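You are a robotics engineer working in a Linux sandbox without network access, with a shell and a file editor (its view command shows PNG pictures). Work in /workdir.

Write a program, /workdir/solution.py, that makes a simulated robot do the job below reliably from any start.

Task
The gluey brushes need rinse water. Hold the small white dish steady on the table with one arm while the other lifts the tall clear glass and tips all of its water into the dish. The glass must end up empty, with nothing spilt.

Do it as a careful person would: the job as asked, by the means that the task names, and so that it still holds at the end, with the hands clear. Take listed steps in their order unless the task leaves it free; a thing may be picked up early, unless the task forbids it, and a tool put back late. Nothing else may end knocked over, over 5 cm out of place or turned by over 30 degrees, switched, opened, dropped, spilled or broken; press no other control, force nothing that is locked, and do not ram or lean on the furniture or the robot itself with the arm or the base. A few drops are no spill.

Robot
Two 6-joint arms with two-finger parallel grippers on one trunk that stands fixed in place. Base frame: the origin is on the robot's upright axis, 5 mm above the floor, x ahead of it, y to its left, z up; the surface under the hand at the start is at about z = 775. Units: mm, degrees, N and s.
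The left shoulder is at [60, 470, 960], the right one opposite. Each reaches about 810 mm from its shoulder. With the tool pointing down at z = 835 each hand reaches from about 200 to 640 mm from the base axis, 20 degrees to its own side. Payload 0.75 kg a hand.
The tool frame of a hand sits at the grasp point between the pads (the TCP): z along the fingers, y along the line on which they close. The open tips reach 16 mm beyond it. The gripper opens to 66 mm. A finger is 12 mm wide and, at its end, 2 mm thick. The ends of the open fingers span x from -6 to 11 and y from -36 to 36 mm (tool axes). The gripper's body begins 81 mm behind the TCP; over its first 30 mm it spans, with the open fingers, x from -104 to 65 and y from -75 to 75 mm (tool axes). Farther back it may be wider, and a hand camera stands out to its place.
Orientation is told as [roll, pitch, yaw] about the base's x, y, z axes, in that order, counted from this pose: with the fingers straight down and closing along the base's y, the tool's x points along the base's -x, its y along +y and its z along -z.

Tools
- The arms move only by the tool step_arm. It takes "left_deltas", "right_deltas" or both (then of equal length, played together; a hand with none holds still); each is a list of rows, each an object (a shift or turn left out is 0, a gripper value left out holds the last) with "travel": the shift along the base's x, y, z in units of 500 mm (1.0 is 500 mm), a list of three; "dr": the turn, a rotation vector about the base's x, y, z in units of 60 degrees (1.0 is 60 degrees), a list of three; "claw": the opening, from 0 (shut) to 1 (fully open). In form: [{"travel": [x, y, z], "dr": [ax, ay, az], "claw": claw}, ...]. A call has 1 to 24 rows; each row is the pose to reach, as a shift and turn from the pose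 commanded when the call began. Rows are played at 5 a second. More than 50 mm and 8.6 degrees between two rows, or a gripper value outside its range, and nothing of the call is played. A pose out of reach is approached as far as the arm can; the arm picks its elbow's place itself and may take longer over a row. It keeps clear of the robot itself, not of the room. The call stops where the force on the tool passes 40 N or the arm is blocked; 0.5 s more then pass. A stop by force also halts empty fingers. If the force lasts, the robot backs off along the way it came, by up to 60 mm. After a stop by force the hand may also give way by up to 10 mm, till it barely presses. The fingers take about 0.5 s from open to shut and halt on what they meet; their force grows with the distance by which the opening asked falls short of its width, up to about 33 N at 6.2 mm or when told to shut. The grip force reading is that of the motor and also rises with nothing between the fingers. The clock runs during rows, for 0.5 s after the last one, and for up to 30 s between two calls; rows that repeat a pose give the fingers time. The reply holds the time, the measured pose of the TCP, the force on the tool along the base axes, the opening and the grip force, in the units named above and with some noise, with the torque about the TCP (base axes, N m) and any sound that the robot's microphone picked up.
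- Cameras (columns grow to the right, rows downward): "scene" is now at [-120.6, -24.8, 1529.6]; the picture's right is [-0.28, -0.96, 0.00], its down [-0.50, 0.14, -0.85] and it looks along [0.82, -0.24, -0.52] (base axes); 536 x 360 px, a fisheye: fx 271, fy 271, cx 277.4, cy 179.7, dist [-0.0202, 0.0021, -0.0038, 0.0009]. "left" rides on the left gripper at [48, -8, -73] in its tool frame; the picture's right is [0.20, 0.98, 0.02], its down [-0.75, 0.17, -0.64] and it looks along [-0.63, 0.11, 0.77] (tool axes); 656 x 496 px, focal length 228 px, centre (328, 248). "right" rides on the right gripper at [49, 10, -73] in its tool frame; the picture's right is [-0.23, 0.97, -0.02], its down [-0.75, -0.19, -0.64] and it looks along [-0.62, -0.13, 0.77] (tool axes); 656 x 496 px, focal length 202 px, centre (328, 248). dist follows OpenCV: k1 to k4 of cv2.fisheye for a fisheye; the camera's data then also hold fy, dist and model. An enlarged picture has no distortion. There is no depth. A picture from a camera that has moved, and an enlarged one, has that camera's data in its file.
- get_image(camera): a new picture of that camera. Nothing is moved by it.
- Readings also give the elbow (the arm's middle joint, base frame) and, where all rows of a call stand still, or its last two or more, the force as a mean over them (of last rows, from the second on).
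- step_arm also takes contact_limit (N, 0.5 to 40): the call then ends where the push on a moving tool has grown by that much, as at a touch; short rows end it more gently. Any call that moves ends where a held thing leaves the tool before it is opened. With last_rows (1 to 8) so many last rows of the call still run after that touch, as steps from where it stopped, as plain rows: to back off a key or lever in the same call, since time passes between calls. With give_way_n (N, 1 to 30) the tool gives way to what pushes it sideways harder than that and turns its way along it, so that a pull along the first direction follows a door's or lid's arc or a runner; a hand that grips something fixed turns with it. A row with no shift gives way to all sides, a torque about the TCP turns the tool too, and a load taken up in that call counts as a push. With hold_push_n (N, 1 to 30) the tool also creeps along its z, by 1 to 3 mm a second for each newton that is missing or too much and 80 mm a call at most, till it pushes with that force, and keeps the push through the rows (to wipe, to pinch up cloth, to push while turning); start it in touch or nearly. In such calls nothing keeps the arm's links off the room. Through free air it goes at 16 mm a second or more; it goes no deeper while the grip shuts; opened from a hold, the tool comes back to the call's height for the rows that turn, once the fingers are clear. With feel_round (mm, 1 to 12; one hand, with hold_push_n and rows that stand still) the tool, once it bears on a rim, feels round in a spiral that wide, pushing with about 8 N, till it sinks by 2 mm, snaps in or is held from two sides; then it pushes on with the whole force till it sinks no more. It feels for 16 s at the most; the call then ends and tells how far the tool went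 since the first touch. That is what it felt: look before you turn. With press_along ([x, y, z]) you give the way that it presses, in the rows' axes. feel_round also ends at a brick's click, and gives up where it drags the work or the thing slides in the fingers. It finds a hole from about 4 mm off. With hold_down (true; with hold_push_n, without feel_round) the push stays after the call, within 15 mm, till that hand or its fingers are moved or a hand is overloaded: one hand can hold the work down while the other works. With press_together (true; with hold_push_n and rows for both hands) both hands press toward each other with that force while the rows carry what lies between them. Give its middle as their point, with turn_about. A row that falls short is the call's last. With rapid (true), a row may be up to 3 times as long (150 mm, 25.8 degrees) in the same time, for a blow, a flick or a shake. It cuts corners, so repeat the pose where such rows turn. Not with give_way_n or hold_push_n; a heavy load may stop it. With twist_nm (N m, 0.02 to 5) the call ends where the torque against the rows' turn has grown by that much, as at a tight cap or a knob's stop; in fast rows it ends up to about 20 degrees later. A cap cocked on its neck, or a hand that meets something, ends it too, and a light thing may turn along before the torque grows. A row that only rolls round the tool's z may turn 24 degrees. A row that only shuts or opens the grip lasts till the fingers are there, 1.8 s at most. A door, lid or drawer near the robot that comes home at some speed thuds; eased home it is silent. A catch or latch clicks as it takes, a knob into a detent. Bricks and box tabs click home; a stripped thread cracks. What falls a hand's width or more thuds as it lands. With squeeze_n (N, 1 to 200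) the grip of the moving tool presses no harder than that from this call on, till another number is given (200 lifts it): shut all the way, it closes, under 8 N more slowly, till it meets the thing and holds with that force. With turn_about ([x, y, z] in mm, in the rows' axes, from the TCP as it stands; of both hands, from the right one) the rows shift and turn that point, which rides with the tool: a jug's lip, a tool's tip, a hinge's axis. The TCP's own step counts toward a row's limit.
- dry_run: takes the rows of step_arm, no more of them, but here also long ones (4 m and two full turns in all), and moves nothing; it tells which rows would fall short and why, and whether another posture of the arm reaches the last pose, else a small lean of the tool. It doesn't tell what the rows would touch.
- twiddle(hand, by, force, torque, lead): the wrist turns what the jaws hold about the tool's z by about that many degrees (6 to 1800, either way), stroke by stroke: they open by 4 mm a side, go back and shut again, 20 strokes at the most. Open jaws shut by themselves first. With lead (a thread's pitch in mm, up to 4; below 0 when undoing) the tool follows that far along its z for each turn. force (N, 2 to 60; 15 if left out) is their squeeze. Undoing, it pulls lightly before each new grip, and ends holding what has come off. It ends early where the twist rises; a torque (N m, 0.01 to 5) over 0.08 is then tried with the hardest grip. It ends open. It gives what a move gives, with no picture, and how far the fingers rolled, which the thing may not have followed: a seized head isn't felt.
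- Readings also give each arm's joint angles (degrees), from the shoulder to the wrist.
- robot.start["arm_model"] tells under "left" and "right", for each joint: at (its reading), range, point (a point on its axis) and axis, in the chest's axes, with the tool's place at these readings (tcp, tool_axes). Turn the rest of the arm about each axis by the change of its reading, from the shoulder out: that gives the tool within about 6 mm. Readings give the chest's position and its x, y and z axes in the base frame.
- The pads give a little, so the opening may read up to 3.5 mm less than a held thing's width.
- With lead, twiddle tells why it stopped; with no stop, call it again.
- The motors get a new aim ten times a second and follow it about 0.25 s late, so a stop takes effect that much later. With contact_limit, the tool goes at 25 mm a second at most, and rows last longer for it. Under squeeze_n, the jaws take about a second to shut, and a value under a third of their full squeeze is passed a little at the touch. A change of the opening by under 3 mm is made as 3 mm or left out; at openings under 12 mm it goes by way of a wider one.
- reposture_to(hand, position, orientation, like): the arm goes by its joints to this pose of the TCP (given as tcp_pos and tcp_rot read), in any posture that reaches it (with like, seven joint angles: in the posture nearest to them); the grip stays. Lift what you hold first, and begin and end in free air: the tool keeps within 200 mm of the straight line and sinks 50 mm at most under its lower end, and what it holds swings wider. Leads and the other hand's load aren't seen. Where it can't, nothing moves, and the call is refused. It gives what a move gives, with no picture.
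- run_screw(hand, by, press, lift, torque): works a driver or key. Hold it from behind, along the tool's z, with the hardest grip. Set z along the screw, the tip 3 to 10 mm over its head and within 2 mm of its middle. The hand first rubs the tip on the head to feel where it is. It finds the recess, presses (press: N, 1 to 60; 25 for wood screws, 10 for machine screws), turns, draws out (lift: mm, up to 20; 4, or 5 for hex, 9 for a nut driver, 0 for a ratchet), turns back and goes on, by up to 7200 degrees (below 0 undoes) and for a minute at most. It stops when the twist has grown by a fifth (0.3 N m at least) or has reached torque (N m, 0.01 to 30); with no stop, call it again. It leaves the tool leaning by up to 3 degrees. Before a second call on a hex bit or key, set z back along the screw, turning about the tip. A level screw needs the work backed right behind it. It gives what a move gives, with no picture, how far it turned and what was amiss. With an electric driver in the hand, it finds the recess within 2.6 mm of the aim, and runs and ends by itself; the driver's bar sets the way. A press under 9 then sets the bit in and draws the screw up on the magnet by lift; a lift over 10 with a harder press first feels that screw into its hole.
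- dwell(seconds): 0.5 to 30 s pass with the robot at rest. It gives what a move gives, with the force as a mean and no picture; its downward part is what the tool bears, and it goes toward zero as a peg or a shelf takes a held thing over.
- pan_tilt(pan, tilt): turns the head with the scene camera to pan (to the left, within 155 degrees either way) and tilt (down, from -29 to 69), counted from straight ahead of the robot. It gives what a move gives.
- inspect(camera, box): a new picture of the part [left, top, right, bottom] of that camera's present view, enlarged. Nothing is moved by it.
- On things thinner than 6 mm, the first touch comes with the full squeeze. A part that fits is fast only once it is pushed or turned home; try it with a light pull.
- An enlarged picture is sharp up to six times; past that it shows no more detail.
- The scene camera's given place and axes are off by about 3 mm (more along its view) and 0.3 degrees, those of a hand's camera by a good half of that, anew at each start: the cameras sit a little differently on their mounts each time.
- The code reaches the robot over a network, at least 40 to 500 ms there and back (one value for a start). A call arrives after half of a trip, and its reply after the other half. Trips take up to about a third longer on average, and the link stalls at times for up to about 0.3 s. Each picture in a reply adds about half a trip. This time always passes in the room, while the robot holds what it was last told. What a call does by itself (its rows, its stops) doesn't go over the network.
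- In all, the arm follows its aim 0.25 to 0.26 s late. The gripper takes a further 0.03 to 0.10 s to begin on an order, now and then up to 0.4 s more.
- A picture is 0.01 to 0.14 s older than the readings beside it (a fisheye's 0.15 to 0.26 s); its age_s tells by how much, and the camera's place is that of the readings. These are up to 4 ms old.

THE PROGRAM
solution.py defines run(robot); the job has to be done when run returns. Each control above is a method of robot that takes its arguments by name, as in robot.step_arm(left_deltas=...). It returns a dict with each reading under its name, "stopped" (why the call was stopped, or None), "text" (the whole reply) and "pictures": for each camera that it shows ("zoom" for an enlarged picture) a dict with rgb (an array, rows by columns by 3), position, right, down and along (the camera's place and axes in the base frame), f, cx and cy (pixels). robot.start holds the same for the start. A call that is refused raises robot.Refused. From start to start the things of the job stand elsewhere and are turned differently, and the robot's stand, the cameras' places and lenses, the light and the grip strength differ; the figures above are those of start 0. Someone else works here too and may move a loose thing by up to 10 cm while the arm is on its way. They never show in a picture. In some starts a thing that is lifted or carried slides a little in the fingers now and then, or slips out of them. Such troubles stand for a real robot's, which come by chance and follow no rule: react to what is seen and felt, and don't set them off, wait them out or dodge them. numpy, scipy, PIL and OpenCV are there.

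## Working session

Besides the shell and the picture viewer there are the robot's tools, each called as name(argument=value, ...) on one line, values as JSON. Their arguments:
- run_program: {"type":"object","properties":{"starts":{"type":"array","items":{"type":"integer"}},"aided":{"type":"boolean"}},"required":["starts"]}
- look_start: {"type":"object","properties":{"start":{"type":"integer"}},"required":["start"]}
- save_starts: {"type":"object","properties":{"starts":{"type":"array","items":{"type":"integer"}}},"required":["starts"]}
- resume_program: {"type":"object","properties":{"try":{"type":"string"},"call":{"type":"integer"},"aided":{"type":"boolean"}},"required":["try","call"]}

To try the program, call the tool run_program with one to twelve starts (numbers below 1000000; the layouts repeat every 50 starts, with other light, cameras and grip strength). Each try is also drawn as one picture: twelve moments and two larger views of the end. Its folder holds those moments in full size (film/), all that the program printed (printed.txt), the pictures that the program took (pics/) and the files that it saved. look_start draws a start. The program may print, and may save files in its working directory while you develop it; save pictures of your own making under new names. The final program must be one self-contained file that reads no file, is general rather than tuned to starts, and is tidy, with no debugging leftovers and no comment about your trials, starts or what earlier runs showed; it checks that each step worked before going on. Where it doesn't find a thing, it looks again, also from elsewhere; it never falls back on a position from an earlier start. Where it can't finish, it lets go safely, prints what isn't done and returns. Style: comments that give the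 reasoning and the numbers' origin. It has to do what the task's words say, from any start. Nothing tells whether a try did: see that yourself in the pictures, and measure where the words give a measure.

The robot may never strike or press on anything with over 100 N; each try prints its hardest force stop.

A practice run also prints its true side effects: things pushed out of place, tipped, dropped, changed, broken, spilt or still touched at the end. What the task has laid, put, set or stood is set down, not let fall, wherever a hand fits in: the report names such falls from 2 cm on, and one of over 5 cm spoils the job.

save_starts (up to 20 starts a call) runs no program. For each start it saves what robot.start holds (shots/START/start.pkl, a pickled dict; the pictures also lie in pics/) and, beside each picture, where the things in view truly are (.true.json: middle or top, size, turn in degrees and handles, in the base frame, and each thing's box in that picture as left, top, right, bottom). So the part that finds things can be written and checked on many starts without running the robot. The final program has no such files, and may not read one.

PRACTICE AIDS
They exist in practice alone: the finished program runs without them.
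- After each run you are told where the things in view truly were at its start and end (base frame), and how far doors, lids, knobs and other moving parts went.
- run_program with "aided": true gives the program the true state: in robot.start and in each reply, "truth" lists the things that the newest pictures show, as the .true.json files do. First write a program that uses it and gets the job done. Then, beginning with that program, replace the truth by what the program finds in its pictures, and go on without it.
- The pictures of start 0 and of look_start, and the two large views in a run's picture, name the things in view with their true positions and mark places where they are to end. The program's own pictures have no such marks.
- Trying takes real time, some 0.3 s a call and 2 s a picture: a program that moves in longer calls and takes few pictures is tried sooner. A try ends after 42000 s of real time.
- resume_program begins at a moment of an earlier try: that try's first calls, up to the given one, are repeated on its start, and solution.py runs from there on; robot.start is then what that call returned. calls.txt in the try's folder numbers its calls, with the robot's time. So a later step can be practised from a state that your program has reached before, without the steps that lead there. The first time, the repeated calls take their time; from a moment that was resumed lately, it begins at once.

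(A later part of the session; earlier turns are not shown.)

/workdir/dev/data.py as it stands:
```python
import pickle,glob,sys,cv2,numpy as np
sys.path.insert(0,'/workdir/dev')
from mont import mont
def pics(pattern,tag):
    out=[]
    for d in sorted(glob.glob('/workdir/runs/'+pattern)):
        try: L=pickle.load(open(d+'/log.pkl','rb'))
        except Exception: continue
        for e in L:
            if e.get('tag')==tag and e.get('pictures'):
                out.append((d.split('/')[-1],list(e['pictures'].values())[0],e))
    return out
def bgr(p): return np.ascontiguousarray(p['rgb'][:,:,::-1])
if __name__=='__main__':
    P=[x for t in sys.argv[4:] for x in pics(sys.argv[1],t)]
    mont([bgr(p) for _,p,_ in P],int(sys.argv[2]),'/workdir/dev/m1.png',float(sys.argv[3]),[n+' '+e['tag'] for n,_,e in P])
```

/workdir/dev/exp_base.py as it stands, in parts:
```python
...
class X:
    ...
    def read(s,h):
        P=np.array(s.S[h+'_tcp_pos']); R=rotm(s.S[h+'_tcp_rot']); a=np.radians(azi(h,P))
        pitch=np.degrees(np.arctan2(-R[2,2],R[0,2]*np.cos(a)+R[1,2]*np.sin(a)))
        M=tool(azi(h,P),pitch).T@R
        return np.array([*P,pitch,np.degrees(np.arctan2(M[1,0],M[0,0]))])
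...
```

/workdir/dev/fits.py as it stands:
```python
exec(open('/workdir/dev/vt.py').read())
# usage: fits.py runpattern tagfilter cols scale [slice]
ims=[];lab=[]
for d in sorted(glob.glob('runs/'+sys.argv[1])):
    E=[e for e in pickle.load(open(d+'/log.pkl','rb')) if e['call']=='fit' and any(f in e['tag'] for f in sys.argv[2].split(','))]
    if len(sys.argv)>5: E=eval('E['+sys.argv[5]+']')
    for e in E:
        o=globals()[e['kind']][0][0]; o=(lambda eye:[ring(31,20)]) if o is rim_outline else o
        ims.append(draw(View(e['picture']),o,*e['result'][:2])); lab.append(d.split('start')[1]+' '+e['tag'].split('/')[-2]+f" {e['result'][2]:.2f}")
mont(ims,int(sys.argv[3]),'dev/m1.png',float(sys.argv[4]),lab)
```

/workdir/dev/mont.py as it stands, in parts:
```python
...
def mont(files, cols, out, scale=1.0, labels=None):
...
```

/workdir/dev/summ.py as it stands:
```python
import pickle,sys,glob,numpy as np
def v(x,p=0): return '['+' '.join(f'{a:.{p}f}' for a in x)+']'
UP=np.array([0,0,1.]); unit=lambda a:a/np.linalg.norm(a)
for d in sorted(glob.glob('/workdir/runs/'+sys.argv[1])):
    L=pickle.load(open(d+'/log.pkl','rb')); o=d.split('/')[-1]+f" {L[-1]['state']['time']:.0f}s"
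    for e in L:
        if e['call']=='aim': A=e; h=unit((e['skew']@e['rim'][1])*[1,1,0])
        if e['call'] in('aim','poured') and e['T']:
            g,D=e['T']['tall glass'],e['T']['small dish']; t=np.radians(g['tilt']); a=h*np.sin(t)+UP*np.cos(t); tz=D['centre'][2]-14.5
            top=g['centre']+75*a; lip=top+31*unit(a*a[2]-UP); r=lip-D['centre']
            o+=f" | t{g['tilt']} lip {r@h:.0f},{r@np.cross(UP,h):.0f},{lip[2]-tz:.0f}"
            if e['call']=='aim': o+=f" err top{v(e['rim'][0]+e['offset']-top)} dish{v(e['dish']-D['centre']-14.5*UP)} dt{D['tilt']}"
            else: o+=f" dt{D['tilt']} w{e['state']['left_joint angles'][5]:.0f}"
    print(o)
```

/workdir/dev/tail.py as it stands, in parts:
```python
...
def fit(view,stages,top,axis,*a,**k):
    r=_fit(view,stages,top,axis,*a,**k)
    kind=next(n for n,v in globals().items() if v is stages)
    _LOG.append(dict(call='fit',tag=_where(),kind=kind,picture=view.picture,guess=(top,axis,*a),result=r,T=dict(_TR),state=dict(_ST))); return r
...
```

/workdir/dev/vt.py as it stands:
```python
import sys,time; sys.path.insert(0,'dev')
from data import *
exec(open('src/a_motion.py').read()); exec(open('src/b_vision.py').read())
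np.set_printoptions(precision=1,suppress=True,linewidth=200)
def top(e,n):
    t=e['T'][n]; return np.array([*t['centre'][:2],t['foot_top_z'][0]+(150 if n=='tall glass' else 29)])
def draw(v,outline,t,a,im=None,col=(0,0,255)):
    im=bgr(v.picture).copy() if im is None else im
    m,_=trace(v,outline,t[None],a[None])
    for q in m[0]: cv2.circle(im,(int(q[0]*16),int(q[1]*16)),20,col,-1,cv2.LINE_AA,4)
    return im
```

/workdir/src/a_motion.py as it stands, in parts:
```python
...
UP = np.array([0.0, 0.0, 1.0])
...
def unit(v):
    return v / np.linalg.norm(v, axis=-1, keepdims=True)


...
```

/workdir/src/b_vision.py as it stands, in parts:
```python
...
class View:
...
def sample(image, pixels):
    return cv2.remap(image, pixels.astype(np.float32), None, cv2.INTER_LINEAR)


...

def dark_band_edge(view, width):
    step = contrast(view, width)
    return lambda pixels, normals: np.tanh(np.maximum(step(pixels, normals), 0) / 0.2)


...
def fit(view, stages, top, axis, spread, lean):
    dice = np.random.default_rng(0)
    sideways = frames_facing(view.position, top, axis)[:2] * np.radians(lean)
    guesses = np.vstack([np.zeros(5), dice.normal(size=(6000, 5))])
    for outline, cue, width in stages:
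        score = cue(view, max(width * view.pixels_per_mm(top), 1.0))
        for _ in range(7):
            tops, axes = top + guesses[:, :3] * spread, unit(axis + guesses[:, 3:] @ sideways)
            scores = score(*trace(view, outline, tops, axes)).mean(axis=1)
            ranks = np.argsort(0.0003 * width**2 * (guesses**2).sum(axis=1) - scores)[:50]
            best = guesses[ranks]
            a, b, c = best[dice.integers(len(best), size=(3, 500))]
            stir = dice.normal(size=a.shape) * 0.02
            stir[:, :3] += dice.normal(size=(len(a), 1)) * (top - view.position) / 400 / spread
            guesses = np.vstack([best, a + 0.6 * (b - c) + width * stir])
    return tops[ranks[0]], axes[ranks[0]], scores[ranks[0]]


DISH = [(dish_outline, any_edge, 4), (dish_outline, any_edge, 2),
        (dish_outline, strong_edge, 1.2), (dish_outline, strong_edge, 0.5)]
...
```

run_program(starts=[0,19,28,6,18,29,12,38], aided=true)

```text
start 0: the program ran to its end; ended at 133 s after 88 calls; force stops 0; side effects: none; picture: runs/020_start0/film.png
truly, at the start (base frame, mm): tall glass middle [410.0, 122.0, 850.0], turned -63.0 degrees; small dish middle [373.0, -145.0, 790.0], turned 79.0 degrees; soft mop brush middle [528.0, -324.0, 783.0], turned -170.0 degrees; heart stamp middle [595.0, -290.0, 799.0], turned -149.0 degrees; jar lid middle [660.0, -193.0, 798.0], turned -65.0 degrees
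truly, at the end (base frame, mm): tall glass middle [411.0, 118.0, 850.0], turned -68.0 degrees; small dish middle [375.0, -145.0, 790.0], turned 76.0 degrees; soft mop brush middle [528.0, -324.0, 783.0], turned -170.0 degrees; heart stamp middle [595.0, -290.0, 799.0], turned -149.0 degrees; ring stamp middle [645.0, -355.0, 799.0], turned -20.0 degrees; magenta flake jar middle [606.0, -645.0, 792.0], turned -92.0 degrees
truly, parts that move: dial turns from 0 (shut) to 355 (open) degrees: 0 at the start, 0 to 0 on the way, 0 at the end; kitchen scale tare button slides from 0 (shut) to 2 (open) mm: -0 at the start, -0 to -0 on the way, -0 at the end

start 19: the program ran to its end; ended at 152 s after 119 calls; force stops 0; side effects: none; picture: runs/020_start19/film.png
truly, at the start (base frame, mm): tall glass middle [261.0, 276.0, 857.0], turned 132.0 degrees; small dish middle [406.0, 71.0, 797.0], turned -135.0 degrees; magenta flake jar middle [591.0, -494.0, 799.0], turned -90.0 degrees; large black card middle [606.0, -592.0, 785.0], its own corners [[487.0, -459.0, 785.0], [511.0, -744.0, 785.0], [726.0, -726.0, 785.0], [702.0, -441.0, 785.0]], 100% lying open; paper sheet middle [627.0, -562.0, 784.0], its own corners [[505.0, -434.0, 784.0], [533.0, -712.0, 784.0], [748.0, -690.0, 784.0], [720.0, -412.0, 784.0]], 100% lying open; paper sheet middle [636.0, -563.0, 785.0], its own corners [[514.0, -434.0, 785.0], [542.0, -712.0, 785.0], [757.0, -691.0, 788.0], [729.0, -413.0, 785.0]], 100% lying open; soft mop brush middle [504.0, -175.0, 791.0], turned -169.0 degrees; jar lid middle [684.0, -465.0, 791.0], turned -130.0 degrees; pad lid middle [692.0, -311.0, 797.0], turned -79.0 degrees; mini stamp pad middle [692.0, -311.0, 793.0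], turned -79.0 degrees; ring stamp middle [572.0, -170.0, 807.0], turned -105.0 degrees
truly, at the end (base frame, mm): tall glass middle [262.0, 276.0, 857.0], turned 134.0 degrees; small dish middle [399.0, 76.0, 797.0], turned -122.0 degrees; kitchen scale middle [614.0, 286.0, 791.0], turned -68.0 degrees; kitchen scale tare button middle [555.0, 203.0, 801.0], slid to -0.0 (shut 0.0, open 2.0); soft mop brush middle [504.0, -175.0, 791.0], turned -169.0 degrees; large black card middle [606.0, -592.0, 785.0], its own corners [[487.0, -459.0, 785.0], [511.0, -744.0, 785.0], [726.0, -726.0, 785.0], [702.0, -441.0, 785.0]], 100% lying open; paper sheet middle [627.0, -562.0, 784.0], its own corners [[505.0, -434.0, 784.0], [533.0, -712.0, 784.0], [748.0, -690.0, 784.0], [720.0, -412.0, 784.0]], 100% lying open; paper sheet middle [636.0, -563.0, 785.0], its own corners [[514.0, -434.0, 785.0], [542.0, -712.0, 785.0], [757.0, -691.0, 788.0], [729.0, -413.0, 785.0]], 100% lying open; jar lid middle [684.0, -465.0, 791.0], turned -130.0 degrees; ring stamp middle [572.0, -170.0, 807.0], turned -105.0 degrees; dial middle [617.0, 125.0, 830.0], turned to 0.0 degrees (shut 0.0, open 355.0)
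truly, parts that move: dial turns from 0 (shut) to 355 (open) degrees: 0 at the start, 0 to 0 on the way, 0 at the end; kitchen scale tare button slides from 0 (shut) to 2 (open) mm: -0 at the start, -0 to -0 on the way, -0 at the end
Trying again: the dish is not in the right hand.

start 28: the program ran to its end; ended at 152 s after 91 calls; force stops 0; side effects: none; picture: runs/020_start28/film.png
truly, at the start (base frame, mm): tall glass middle [324.0, 248.0, 847.0], turned -83.0 degrees; small dish middle [514.0, 41.0, 787.0], turned 4.0 degrees; kitchen scale tare button middle [519.0, 331.0, 792.0], slid to -0.0 (shut 0.0, open 2.0); soft mop brush middle [574.0, -99.0, 780.0], turned -2.0 degrees; heart stamp middle [664.0, -37.0, 797.0], turned -147.0 degrees
truly, at the end (base frame, mm): tall glass middle [325.0, 239.0, 847.0], turned -94.0 degrees; small dish middle [509.0, 45.0, 787.0], turned 15.0 degrees; kitchen scale middle [608.0, 381.0, 781.0], turned -93.0 degrees; dial middle [676.0, 206.0, 820.0], turned to 0.0 degrees (shut 0.0, open 355.0); kitchen timer middle [676.0, 206.0, 790.0], turned -82.0 degrees; magenta flake jar middle [690.0, -408.0, 789.0], turned -85.0 degrees
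truly, parts that move: kitchen scale tare button slides from 0 (shut) to 2 (open) mm: -0 at the start, -0 to -0 on the way, -0 at the end; dial turns from 0 (shut) to 355 (open) degrees: 0 at the start, 0 to 0 on the way, 0 at the end

start 6: the program ran to its end; ended at 163 s after 108 calls; force stops 0; side effects: none; picture: runs/020_start6/film.png
truly, at the start (base frame, mm): tall glass middle [246.0, 110.0, 857.0], turned 149.0 degrees; small dish middle [431.0, -52.0, 796.0], turned -90.0 degrees; kitchen scale tare button middle [504.0, 210.0, 801.0], slid to -0.0 (shut 0.0, open 2.0); kitchen scale middle [581.0, 277.0, 791.0], turned -81.0 degrees; soft mop brush middle [512.0, -198.0, 790.0], turned -168.0 degrees; heart stamp middle [580.0, -129.0, 806.0], turned -155.0 degrees; dial middle [683.0, 147.0, 830.0], turned to 0.0 degrees (shut 0.0, open 355.0); kitchen timer middle [683.0, 147.0, 799.0], turned -45.0 degrees; jar lid middle [614.0, -59.0, 805.0], turned -37.0 degrees
truly, at the end (base frame, mm): tall glass middle [245.0, 105.0, 857.0], turned 149.0 degrees; small dish middle [429.0, -48.0, 796.0], turned -87.0 degrees; kitchen scale middle [581.0, 277.0, 791.0], turned -81.0 degrees; soft mop brush middle [512.0, -198.0, 790.0], turned -168.0 degrees; ring stamp middle [603.0, -274.0, 806.0], turned -74.0 degrees; large black card middle [623.0, -613.0, 785.0], its own corners [[500.0, -482.0, 785.0], [530.0, -767.0, 784.0], [745.0, -745.0, 785.0], [715.0, -460.0, 785.0]], 100% lying open; paper sheet middle [642.0, -583.0, 784.0], its own corners [[518.0, -457.0, 784.0], [552.0, -734.0, 784.0], [766.0, -708.0, 784.0], [733.0, -431.0, 784.0]], 100% lying open; paper sheet middle [651.0, -583.0, 784.0], its own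 corners [[527.0, -457.0, 784.0], [561.0, -735.0, 784.0], [775.0, -709.0, 787.0], [742.0, -432.0, 784.0]], 100% lying open
truly, parts that move: kitchen scale tare button slides from 0 (shut) to 2 (open) mm: -0 at the start, -0 to -0 on the way, -0 at the end; dial turns from 0 (shut) to 355 (open) degrees: 0 at the start, 0 to 0 on the way, 0 at the end
Trying again: the dish is not in the right hand.

start 18: the program ran to its end; ended at 159 s after 116 calls; force stops 0; side effects: flake dish was pushed out of place; picture: runs/020_start18/film.png
truly, at the start (base frame, mm): tall glass middle [397.0, 137.0, 864.0], turned -103.0 degrees; small dish middle [458.0, -267.0, 804.0], turned -87.0 degrees; soft mop brush middle [532.0, -289.0, 797.0], turned -168.0 degrees; kitchen scale tare button middle [546.0, 75.0, 808.0], slid to -0.0 (shut 0.0, open 2.0); ring stamp middle [603.0, -318.0, 814.0], turned -79.0 degrees; jar lid middle [651.0, -148.0, 812.0], turned -42.0 degrees; heart stamp middle [650.0, -217.0, 814.0], turned -92.0 degrees; kitchen scale middle [595.0, 165.0, 798.0], turned -61.0 degrees
truly, at the end (base frame, mm): tall glass middle [397.0, 137.0, 864.0], turned -103.0 degrees; small dish middle [406.0, -85.0, 804.0], turned -100.0 degrees; soft mop brush middle [532.0, -289.0, 797.0], turned -169.0 degrees; ring stamp middle [603.0, -318.0, 814.0], turned -79.0 degrees; magenta flake jar middle [624.0, -606.0, 806.0], turned -89.0 degrees; kitchen scale middle [595.0, 165.0, 798.0], turned -61.0 degrees
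truly, parts that move: kitchen scale tare button slides from 0 (shut) to 2 (open) mm: -0 at the start, -0 to -0 on the way, -0 at the end; dial turns from 0 (shut) to 355 (open) degrees: 0 at the start, 0 to 0 on the way, 0 at the end
Trying again: the dish is not in the right hand.
Trying again: the dish is not where it was.
Trying again: the dish is not in the right hand.
Trying again: the dish is not in the right hand.
Trying again: the dish is not in the right hand.
Not done: the dish is not in the right hand.

start 29: the program ran to its end; ended at 144 s after 121 calls; force stops 0; side effects: none; picture: runs/020_start29/film.png
truly, at the start (base frame, mm): tall glass middle [393.0, 153.0, 860.0], turned -153.0 degrees; small dish middle [474.0, -250.0, 800.0], turned 108.0 degrees; soft mop brush middle [600.0, -262.0, 793.0], turned -175.0 degrees; heart stamp middle [681.0, -216.0, 809.0], turned -101.0 degrees
truly, at the end (base frame, mm): tall glass middle [393.0, 153.0, 860.0], turned -153.0 degrees; small dish middle [472.0, -116.0, 800.0], turned 109.0 degrees; soft mop brush middle [600.0, -262.0, 793.0], turned -176.0 degrees; ring stamp middle [681.0, -304.0, 809.0], turned -45.0 degrees
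truly, parts that move: dial turns from 0 (shut) to 355 (open) degrees: 0 at the start, 0 to 0 on the way, 0 at the end
Trying again: the dish is not in the right hand.
Trying again: the dish is not in the right hand.
Trying again: the dish is not in the right hand.
Trying again: the dish is not in the right hand.
Trying again: the dish is not in the right hand.
Not done: the dish is not in the right hand.

start 12: the program ran to its end; ended at 122 s after 90 calls; force stops 0; side effects: none; picture: runs/020_start12/film.png
truly, at the start (base frame, mm): tall glass middle [468.0, 49.0, 856.0], turned -163.0 degrees; small dish middle [357.0, -3.0, 795.0], turned 21.0 degrees; kitchen scale tare button middle [541.0, 246.0, 800.0], slid to -0.0 (shut 0.0, open 2.0); soft mop brush middle [531.0, -184.0, 789.0], turned -168.0 degrees; heart stamp middle [591.0, -151.0, 805.0], turned -138.0 degrees; dial middle [653.0, 150.0, 829.0], turned to 0.0 degrees (shut 0.0, open 355.0); kitchen timer middle [653.0, 150.0, 798.0], turned -67.0 degrees; kitchen scale middle [631.0, 294.0, 790.0], turned -95.0 degrees; jar lid middle [637.0, -52.0, 804.0], turned -77.0 degrees
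truly, at the end (base frame, mm): tall glass middle [469.0, 48.0, 856.0], turned -167.0 degrees; small dish middle [371.0, -61.0, 795.0], turned 19.0 degrees; kitchen scale middle [631.0, 294.0, 790.0], turned -95.0 degrees; magenta flake jar middle [625.0, -501.0, 797.0], turned -89.0 degrees; soft mop brush middle [531.0, -184.0, 789.0], turned -168.0 degrees; ring stamp middle [610.0, -266.0, 805.0], turned -118.0 degrees; large black card middle [643.0, -599.0, 784.0], its own corners [[520.0, -469.0, 784.0], [551.0, -753.0, 783.0], [765.0, -730.0, 784.0], [735.0, -446.0, 784.0]], 100% lying open; paper sheet middle [662.0, -569.0, 783.0], its own corners [[538.0, -443.0, 783.0], [572.0, -720.0, 783.0], [787.0, -694.0, 783.0], [752.0, -417.0, 783.0]], 100% lying open; paper sheet middle [671.0, -569.0, 783.0], its own corners [[547.0, -443.0, 783.0], [581.0, -721.0, 783.0], [795.0, -694.0, 786.0], [761.0, -417.0, 783.0]], 100% lying open
truly, parts that move: kitchen scale tare button slides from 0 (shut) to 2 (open) mm: -0 at the start, -0 to -0 on the way, -0 at the end; dial turns from 0 (shut) to 355 (open) degrees: 0 at the start, 0 to 0 on the way, 0 at the end
Trying again: the dish is not where it was.

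start 38: the program ran to its end; ended at 110 s after 81 calls; force stops 0; side effects: none; picture: runs/020_start38/film.png
truly, at the start (base frame, mm): tall glass middle [527.0, -14.0, 857.0], turned -129.0 degrees; small dish middle [367.0, 23.0, 797.0], turned 68.0 degrees; soft mop brush middle [594.0, -226.0, 791.0], turned -10.0 degrees; heart stamp middle [687.0, -168.0, 806.0], turned -77.0 degrees
truly, at the end (base frame, mm): tall glass middle [527.0, -13.0, 857.0], turned -126.0 degrees; small dish middle [367.0, 23.0, 797.0], turned 67.0 degrees; soft mop brush middle [594.0, -226.0, 791.0], turned -10.0 degrees; kitchen scale middle [682.0, 234.0, 791.0], turned -90.0 degrees
truly, parts that move: kitchen scale tare button slides from 0 (shut) to 2 (open) mm: -0 at the start, -0 to -0 on the way, -0 at the end; dial turns from 0 (shut) to 355 (open) degrees: 0 at the start, 0 to 0 on the way, 0 at the end
```

```bash
cd /workdir; python3 dev/summ.py '020*'; python3 dev/log.py 020_start29 hold_dish/move,hold_dish/grip,touch_down,check_dish | sed -n '3,13p'; for s in 18 19 6; do python3 dev/log.py 020_start$s check_dish | grep FIT | cut -c1-110; done; python3 dev/fits.py '020*' check_dish 6 0.5 0:3
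```

```text
020_start0 131s | t71 lip -15,1,72 err top[-2 4 -3] dish[-2 5 -4] dt1 | t111 lip -11,18,41 dt1 w-24
020_start12 120s | t72 lip -15,-3,75 err top[-5 4 1] dish[-6 5 2] dt4 | t111 lip -10,15,39 dt4 w-38
020_start18 159s
020_start19 150s | t71 lip -13,-2,79 err top[2 2 -4] dish[2 4 -3] dt3 | t110 lip -13,16,34 dt3 w-48
020_start28 148s | t72 lip -13,-0,68 err top[-0 4 1] dish[1 3 -1] dt5 | t112 lip -7,16,34 dt5 w-39
020_start29 144s
020_start38 109s | t70 lip -12,1,77 err top[-4 5 -2] dish[-3 5 -5] dt0 | t111 lip -16,18,33 dt0 w-46
020_start6 160s | t69 lip -8,-4,85 err top[1 -5 -2] dish[-5 -5 2] dt0 | t109 lip -9,16,44 dt0 w-29
17 16s hold_dish/move miss [1 -1 1] lag [-0.2 0.0 0.0] F [3 -1 6] 26.1 0.1 D[474 -250] z785 t0
18 19s hold_dish/grip [435.6 -273.5 813.6] F [-6 -1 5] 4.1 8.0 D[474 -250] z784 t2
19 23s hold_dish/move miss [-1 -2 1] lag [-0.3 -0.2 0.9] F [-10 -9 7] 4.1 8.0 D[473 -121] z784 t2
20 24s hold_dish/touch_down [435.2 -142.4 813.8] F [-8 -8 10] 4.1 8.9 D[473 -120] z784 t2
21 24s check_dish/dish_near FIT 0.49 [513 -129 769] d [42.2 -7.9 -46.1] tilt 0.0  D[473 -120] z784 t2
21 24s hold_dish/check_dish TROUBLE ('the dish is not in the right hand',)
33 38s hold_dish/move miss [-0 2 1] lag [0.1 0.2 -0.3] F [4 1 5] 26.1 0.1 D[474 -119] z785 t0
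35 40s hold_dish/move miss [-1 -0 -2] lag [-0.1 1.1 -0.0] F [8 4 -0] 26.1 0.0 D[474 -119] z785 t0
37 42s hold_dish/move miss [-0 -0 -1] lag [-0.2 0.2 1.0] F [-11 -8 6] 26.1 0.0 D[474 -119] z785 t0
38 45s hold_dish/grip [437.6 -137.7 812.7] F [-13 -7 4] 4.9 8.0 D[474 -118] z785 t1
39 47s hold_dish/move miss [0 -1 0] lag [-0.2 0.3 0.6] F [-11 -8 4] 4.9 7.5 D[474 -118] z785 t1
22 29s check_dish/dish_near FIT 0.32 [484 -124 789] d [24.6 4.7 -29.4] tilt 0.0  D[459 -127] z789 t0
55 70s check_dish/dish_near FIT 0.29 [449 -88 761] d [39.3 4.7 -57.8] tilt 0.0  D[406 -89] z788 t1
74 96s check_dish/dish_near FIT 0.30 [446 -89 764] d [39.8 5.3 -54.9] tilt 0.0  D[405 -88] z788 t2
94 123s check_dish/dish_near FIT 0.34 [422 -89 795] d [16.3 4.4 -23.5] tilt 0.0  D[405 -87] z789 t0
113 150s check_dish/dish_near FIT 0.29 [431 -82 782] d [25.7 10.3 -36.7] tilt 0.0  D[405 -86] z789 t0
21 24s check_dish/dish_near FIT 0.28 [441 95 740] d [37.1 22.3 -69.9] tilt 0.0  D[401 74] z782 t1
45 56s check_dish/dish_near FIT 0.58 [410 80 795] d [11.2 4.5 -14.9] tilt 0.0  D[398 75] z780 t3
81 91s check_dish/dish_near FIT 0.55 [409 80 798] d [9.7 1.4 -11.5] tilt 0.0  D[398 75] z780 t3
22 28s check_dish/dish_near FIT 0.28 [437 -43 799] d [10.7 14.0 -11.5] tilt 0.0  D[431 -51] z782 t0
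41 57s check_dish/dish_near FIT 0.52 [431 -54 803] d [4.8 0.6 -8.7] tilt 0.0  D[429 -49] z782 t0
72 96s check_dish/dish_near FIT 0.56 [432 -54 802] d [8.1 -0.9 -10.9] tilt 0.0  D[429 -49] z782 t0
```

View /workdir/dev/m1.png

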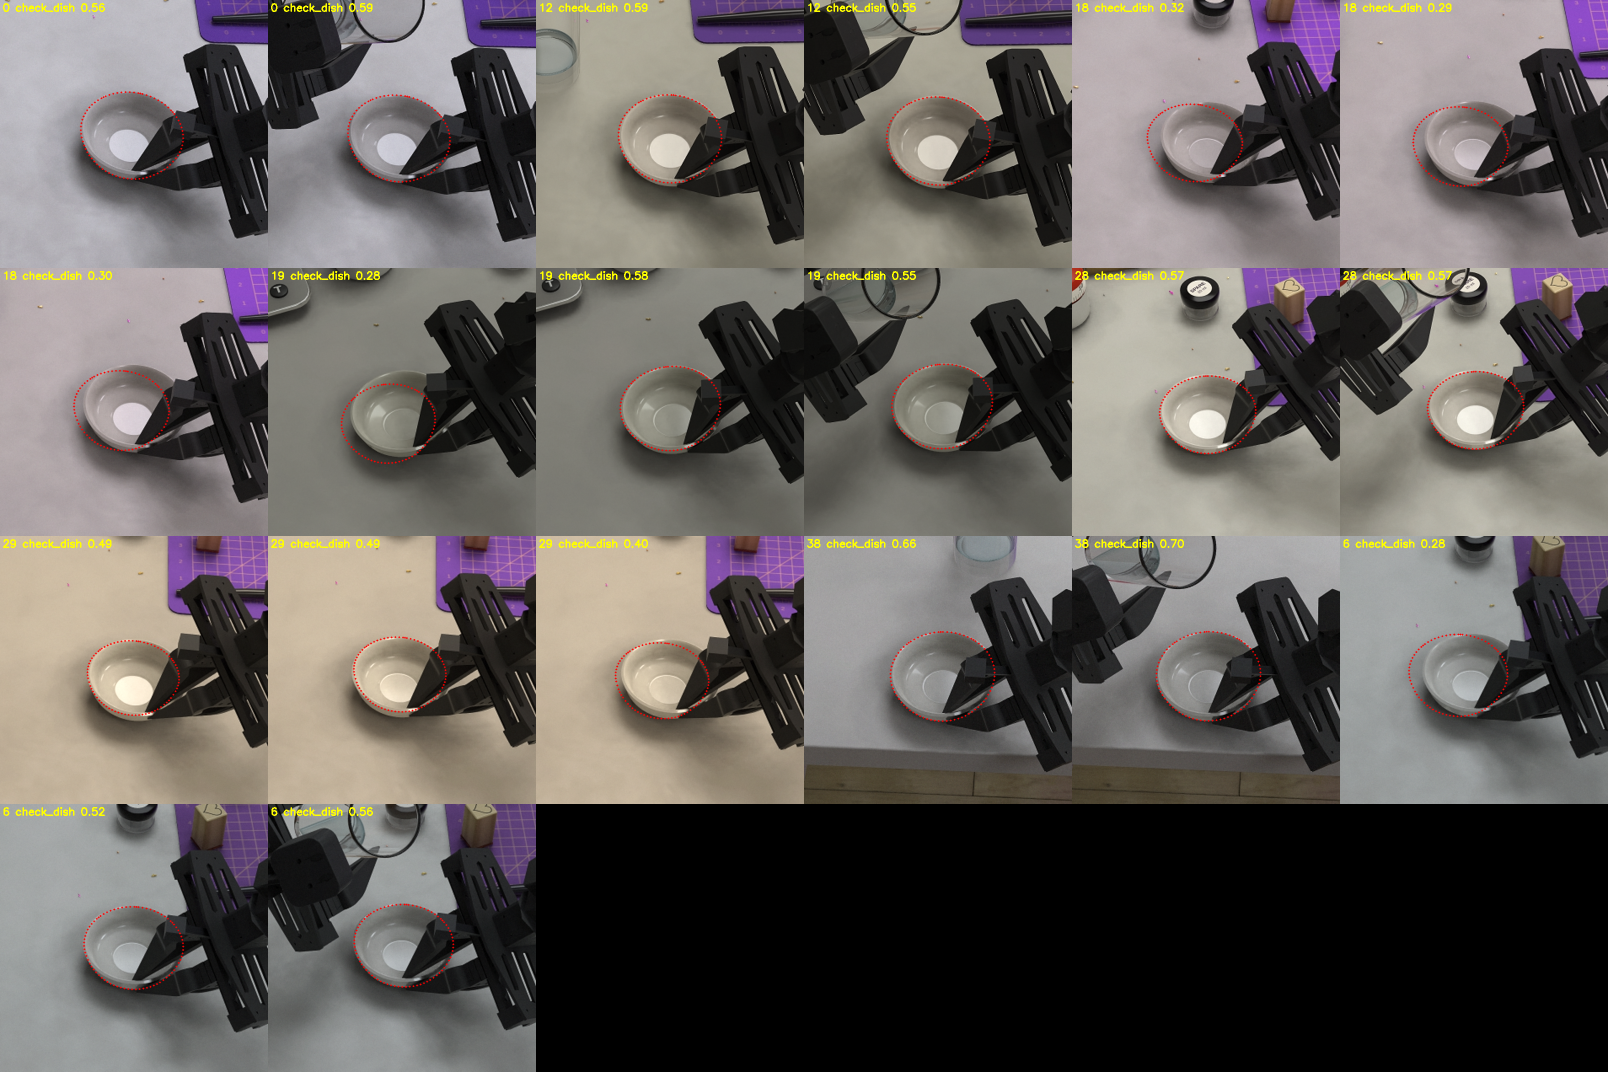

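```bash
cd /workdir && cat dev/vt.py; python3 - <<'E'
import pickle,glob,numpy as np
for d in sorted(glob.glob('/workdir/runs/020*')):
    L=pickle.load(open(d+'/log.pkl','rb')); o=d.split('start')[1]
    for i,e in enumerate(L):
        if e['call']=='step_arm' and e['tag'].endswith(('hold_dish/grip','hold_dish/touch_down')):
            D=e['T']['small dish']; s=e['state']
            if e['tag'].endswith('grip'):
                p=[x for x in L[:i] if x['call']=='step_arm'][-1]; D0=p['T']['small dish']
                o+=f"\n   grip shift {np.array(D['centre'])-D0['centre']} yaw {D['yaw']-D0['yaw']} dz {s['right_tcp_pos'][2]-p['state']['right_tcp_pos'][2]:.1f} op {s['right_opening']} t{D['tilt']} | td"; z=s['right_tcp_pos'][2]
            else: o+=f" {s['right_tcp_pos'][2]-z:.1f}/t{D['tilt']}/{s['right_opening']}"
    print(o)
E
```

```text
import sys,time; sys.path.insert(0,'dev')
from data import *
exec(open('src/a_motion.py').read()); exec(open('src/b_vision.py').read())
np.set_printoptions(precision=1,suppress=True,linewidth=200)
def top(e,n):
    t=e['T'][n]; return np.array([*t['centre'][:2],t['foot_top_z'][0]+(150 if n=='tall glass' else 29)])
def draw(v,outline,t,a,im=None,col=(0,0,255)):
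    im=bgr(v.picture).copy() if im is None else im
    m,_=trace(v,outline,t[None],a[None])
    for q in m[0]: cv2.circle(im,(int(q[0]*16),int(q[1]*16)),20,col,-1,cv2.LINE_AA,4)
    return im
0
   grip shift [2. 0. 0.] yaw -3.0 dz 0.3 op 6.1 t1 | td -0.4/t1/6.1
12
   grip shift [-2. -1.  1.] yaw 0.0 dz -1.7 op 5.5 t2 | td -0.4/t3/5.5
18
   grip shift [-5. -1.  2.] yaw 0.0 dz 0.4 op 9.3 t5 | td 2.7/t0/6.8
   grip shift [-4. -2.  0.] yaw -1.0 dz -1.5 op 8.1 t1 | td 0.5/t1/8.1
   grip shift [-1.  0.  1.] yaw 1.0 dz 0.5 op 5.9 t2 | td 0.1/t2/5.9
   grip shift [-2.  0.  0.] yaw -2.0 dz 1.7 op 6.8 t0 | td -0.3/t0/6.8
   grip shift [-1.  0.  0.] yaw 0.0 dz 0.9 op 7.1 t0 | td 0.0/t0/6.8
19
   grip shift [-6.  1.  0.] yaw 7.0 dz 0.1 op 5.7 t1 | td 0.0/t1/5.7
   grip shift [-3.  2.  1.] yaw 4.0 dz -1.8 op 5.7 t2 | td -0.2/t3/5.7
28
   grip shift [-6.  3.  2.] yaw 11.0 dz -2.2 op 5.5 t5 | td 0.0/t5/5.5
29
   grip shift [0. 0. 1.] yaw 0.0 dz -1.6 op 4.1 t2 | td 0.2/t2/4.1
   grip shift [0. 1. 0.] yaw 2.0 dz 0.9 op 4.9 t1 | td -0.3/t1/4.9
   grip shift [-1.  0.  0.] yaw 0.0 dz -0.1 op 5.5 t0 | td 0.3/t0/5.5
   grip shift [-2.  0.  0.] yaw 0.0 dz 0.7 op 6.4 t0 | td -0.1/t0/6.4
   grip shift [-2. -1.  0.] yaw 0.0 dz 0.9 op 6.1 t1 | td -0.2/t0/6.1
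   grip shift [-1.  0.  0.] yaw -1.0 dz -1.0 op 5.5 t1 | td 0.1/t0/5.5
38
   grip shift [-1.  0.  0.] yaw -1.0 dz 0.1 op 7.0 t0 | td 0.0/t0/7.0
6
   grip shift [0. 1. 1.] yaw 1.0 dz 0.7 op 6.2 t0 | td -0.2/t0/6.2
   grip shift [-3.  0.  1.] yaw 1.0 dz 0.5 op 9.0 t0 | td -0.4/t0/8.8
```

```bash
cd /workdir && cat > dev/t7.py <<'E'
exec(open('dev/vt.py').read())
ims=[];lab=[]
for d in sorted(glob.glob('runs/020*')):
    L=pickle.load(open(d+'/log.pkl','rb'))
    for i,e in enumerate(L):
        if e['tag'].endswith('dbg_before'):
            f=[x for x in L[:i] if x['call']=='fit' and 'dish_from_hand' in x['tag']][-1]
            t0,a0,_=f['result']; v=View(e['pictures']['right'])
            t,a,sc=fit(v,DISH,t0,a0,4,3)
            out=unit((np.array(e['state']['right_tcp_pos'])-t0)*[1,1,0])
            print(d[-7:],f'{sc:.2f}','d',t-t0,'lean to pinch',np.degrees((a-a0)@out).round(1),'side',np.degrees((a-a0)@np.cross(UP,out)).round(1),'true',e['T']['small dish']['tilt'],'tcp above rim',((e['state']['right_tcp_pos']-t)@a).round(1))
            ims.append(draw(v,dish_outline,t,a)); lab.append(d[-7:])
mont(ims,3,'dev/m1.png',0.8,lab)
E
python3 dev/t7.py
```

```text
_start0 0.48 d [ 3.4  3.3 -2.5] lean to pinch 0.5 side -1.6 true 1 tcp above rim 3.3
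start12 0.52 d [-2.   1.2  1. ] lean to pinch 4.5 side -1.2 true 4 tcp above rim 0.7
start19 0.54 d [-1.3  0.8  2.8] lean to pinch 1.4 side -2.2 true 3 tcp above rim -2.4
start28 0.55 d [-3.2  9.5 -9.1] lean to pinch 13.7 side -2.6 true 5 tcp above rim 19.0
start38 0.42 d [  1.8   9.  -10. ] lean to pinch 7.9 side -4.6 true 0 tcp above rim 13.9
_start6 0.41 d [-3.1  2.5  1.9] lean to pinch -1.1 side -0.6 true 0 tcp above rim -0.6
```

View /workdir/dev/m1.png

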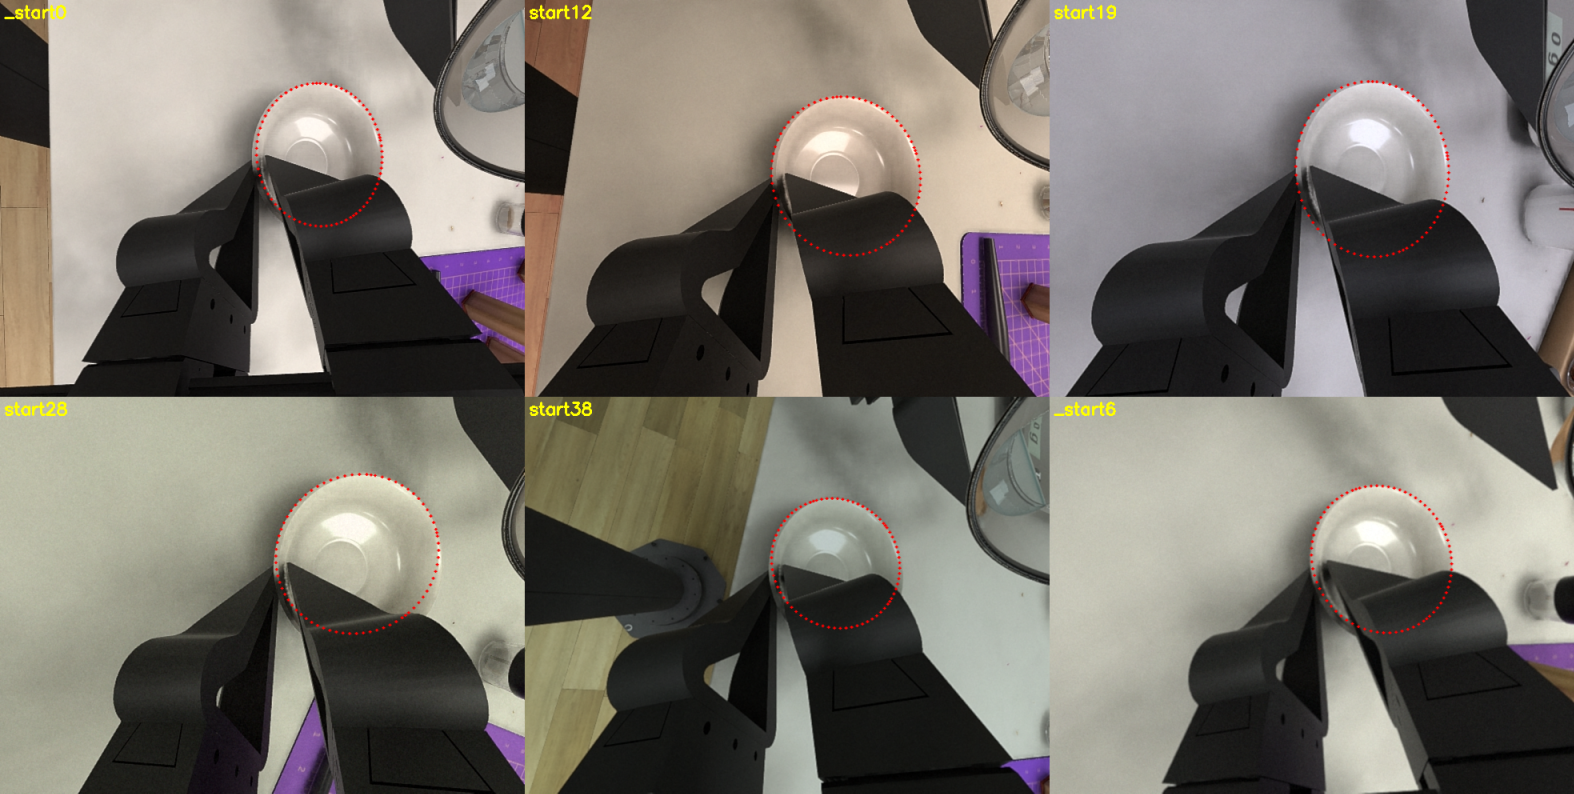

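```bash
cd /workdir && python3 - <<'E'
s=open('src/b_vision.py').read()
s=s.replace('''def dark_band_edge(''','''def clear_of_hands(cue):
    def masked(view, width):
        score = cue(view, width)
        dark = np.float32(view.grey < 0.5 * np.percentile(view.grey, 70))
        clear = np.float32(cv2.GaussianBlur(dark, (0, 0), width + 1) < 0.05)
        return lambda pixels, normals: score(pixels, normals) * sample(clear, pixels)
    return masked


def dark_band_edge(''')
s=s.replace("/ 400 / spread","/ 400 / np.max(spread)")
s=s.replace("RIM = [","HELD_DISH = [(outline, clear_of_hands(cue), width) for outline, cue, width in DISH[1:]]\nRIM = [")
open('src/b_vision.py','w').write(s)
E
cat > dev/t8.py <<'E'
exec(open('dev/vt.py').read())
from multiprocessing import Pool
E=[]
for d in sorted(glob.glob('runs/020*')+glob.glob('runs/010*')):
    E+=[(d[-7:],e) for e in pickle.load(open(d+'/log.pkl','rb')) if e['call']=='fit' and 'dish_near' in e['tag'] and ('find' not in e['tag'])==(sys.argv[1]=='held')]
ALT=[(dish_outline,clear_of_hands(any_edge),w) for w in (2,1,0.6)]
def one(x):
    d,e=x; v=View(e['picture']); g=e['guess'][0]; T=np.array(e['T']['small dish']['centre'])+14.5*UP
    T=T+(g[2]-T[2])*(T-v.position)/(T-v.position)[2]
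    o=f'{d} guess {(g-T)[:2].round()}'
    for st in (DISH,HELD_DISH,ALT):
        t,a,sc=fit(v,st,g,UP,np.array([6,6,0]),0); o+=f' | {sc:.2f} {(t-T)[:2].round()}'
    return o
print('\n'.join(Pool(8).map(one,E)))
E
nproc; OMP_NUM_THREADS=1 python3 dev/t8.py held
```

```text
2
_start0 guess [-9.  3.] | 0.59 [-5.  4.] | 0.15 [-29.  12.] | 0.29 [-30.  13.]
_start0 guess [-6.  4.] | 0.62 [-6.  4.] | 0.23 [-31.  13.] | 0.41 [-30.  13.]
_start2 guess [0. 2.] | 0.58 [0. 1.] | 0.29 [1. 1.] | 0.43 [3. 1.]
_start2 guess [ 1. -0.] | 0.61 [0. 1.] | 0.27 [-22.   7.] | 0.42 [-26.   8.]
_start0 guess [-9.  4.] | 0.51 [-6.  4.] | 0.14 [-31.  14.] | 0.27 [-30.  14.]
_start0 guess [-6.  5.] | 0.55 [-5.  4.] | 0.15 [-31.  12.] | 0.22 [-28.  14.]
start12 guess [-6.  4.] | 0.58 [-6.  4.] | 0.28 [-6.  4.] | 0.38 [-3.  3.]
start12 guess [-5.  5.] | 0.55 [-7.  3.] | 0.29 [-5.  2.] | 0.38 [-4.  2.]
start18 guess [ 0. -2.] | 0.30 [-0. 10.] | 0.15 [-29.  -1.] | 0.24 [-26.  -1.]
start18 guess [ 3. -4.] | 0.28 [2. 6.] | 0.18 [-1. -7.] | 0.25 [ 5. -8.]
start18 guess [ 1. -6.] | 0.49 [-1. -6.] | 0.21 [ 0. -8.] | 0.33 [ 3. -8.]
start18 guess [ 1. -6.] | 0.27 [2. 7.] | 0.16 [-28.  -4.] | 0.28 [-27.  -2.]
start18 guess [ 0. -7.] | 0.52 [ 1. -6.] | 0.16 [-26.  -3.] | 0.27 [-28.  -0.]
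start19 guess [ 2. -1.] | 0.54 [-3.  2.] | 0.20 [-1.  0.] | 0.31 [-1.  0.]
start19 guess [-1.  0.] | 0.60 [-3.  2.] | 0.29 [-0.  1.] | 0.45 [-0.  1.]
start19 guess [-2.  3.] | 0.59 [-3.  2.] | 0.33 [-0.  1.] | 0.46 [-0.  1.]
start28 guess [4. 0.] | 0.50 [-2.  3.] | 0.26 [4. 3.] | 0.42 [4. 3.]
start28 guess [-1.  3.] | 0.51 [-1.  3.] | 0.27 [4. 2.] | 0.38 [4. 2.]
start29 guess [-3. -1.] | 0.52 [-4. -4.] | 0.20 [ 1. -6.] | 0.31 [ 1. -6.]
start29 guess [-3. -4.] | 0.34 [-3.  5.] | 0.21 [-2. -4.] | 0.26 [ 0. -9.]
start29 guess [-4. -4.] | 0.35 [-4.  6.] | 0.17 [-32.   1.] | 0.26 [-32.   3.]
start29 guess [-2. -4.] | 0.33 [-5.  6.] | 0.18 [ 3. -5.] | 0.25 [-0. -9.]
start29 guess [-3. -4.] | 0.33 [-5.  7.] | 0.18 [ 3. -5.] | 0.25 [-0. -9.]
start29 guess [-2. -3.] | 0.35 [-4.  6.] | 0.18 [ 3. -6.] | 0.26 [ 0. -9.]
start38 guess [-5.  5.] | 0.66 [-6.  5.] | 0.16 [-37.   6.] | 0.23 [-32.   6.]
start38 guess [-6.  5.] | 0.70 [-7.  5.] | 0.29 [-7.  4.] | 0.30 [-7.  4.]
_start6 guess [-5. -6.] | 0.29 [-7. 11.] | 0.17 [-32.  -3.] | 0.25 [-31.   0.]
_start6 guess [-2. -6.] | 0.55 [-3. -4.] | 0.16 [-31.  -2.] | 0.26 [-29.  -2.]
_start6 guess [-3. -5.] | 0.53 [-3. -5.] | 0.16 [-31.  -2.] | 0.19 [-27.   1.]
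```

```bash
cd /workdir && python3 - <<'E'
import re
s=open('src/b_vision.py').read()
a=s.index('def clear_of_hands'); b=s.index('def dark_band_edge')
s=s[:a]+s[b:]
s=re.sub(r"HELD_DISH = .*\n","DISH_ON_TABLE = DISH[2:]\n",s)
open('src/b_vision.py','w').write(s)
s=open('dev/t8.py').read()
s=re.sub(r"ALT=.*\n","",s).replace("(DISH,HELD_DISH,ALT)","(DISH_ON_TABLE,)").replace("'\\n'.join(Pool(8)","' ;'.join(Pool(2)").replace("o=f'{d} guess {(g-T)[:2].round()}'","o=d[-2:]").replace("[6,6,0]","[8,8,0]").replace(" | "," ")
open('dev/t8.py','w').write(s)
E
OMP_NUM_THREADS=1 python3 dev/t8.py held; OMP_NUM_THREADS=1 python3 dev/t8.py free
```

```text
t0 0.59 [-5.  4.] ;t0 0.62 [-6.  4.] ;t2 0.59 [1. 2.] ;t2 0.61 [0. 1.] ;t0 0.50 [-6.  4.] ;t0 0.55 [-5.  4.] ;12 0.58 [-6.  4.] ;12 0.55 [-7.  3.] ;18 0.46 [-1. -7.] ;18 0.53 [ 0. -6.] ;18 0.49 [-1. -6.] ;18 0.54 [-0. -6.] ;18 0.52 [ 1. -6.] ;19 0.54 [-3.  2.] ;19 0.60 [-3.  2.] ;19 0.59 [-3.  2.] ;28 0.50 [-2.  3.] ;28 0.51 [-1.  3.] ;29 0.52 [-4. -4.] ;29 0.55 [-3. -4.] ;29 0.58 [-3. -3.] ;29 0.57 [-3. -4.] ;29 0.57 [-3. -3.] ;29 0.57 [-3. -4.] ;38 0.66 [-6.  5.] ;38 0.70 [-7.  5.] ;t6 0.52 [-4. -4.] ;t6 0.55 [-3. -4.] ;t6 0.54 [-3. -4.]
t0 0.57 [-6.  5.] ;t2 0.63 [0. 1.] ;t2 0.61 [1. 1.] ;t0 0.57 [-6.  5.] ;t0 0.58 [-5.  5.] ;t0 0.41 [140. 283.] ;t0 0.30 [207. 427.] ;t0 0.59 [-6.  5.] ;12 0.66 [-5.  4.] ;12 0.62 [-6.  4.] ;12 0.62 [-6.  5.] ;18 0.70 [ 1. -6.] ;18 0.59 [-0. -7.] ;18 0.61 [ 0. -6.] ;18 0.61 [ 0. -6.] ;18 0.61 [-0. -5.] ;18 0.61 [-1. -5.] ;19 0.69 [-2.  1.] ;19 0.70 [-2.  2.] ;19 0.67 [-3.  2.] ;28 0.66 [-0.  3.] ;28 0.67 [-0.  3.] ;29 0.60 [-3. -3.] ;29 0.63 [-3. -3.] ;29 0.64 [-4. -4.] ;29 0.64 [-3. -3.] ;29 0.64 [-4. -4.] ;29 0.64 [-3. -4.] ;38 0.62 [-6.  5.] ;38 0.62 [-7.  5.] ;t6 0.61 [-4. -4.] ;t6 0.61 [-3.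 -4.] ;t6 0.62 [-3. -4.]
```

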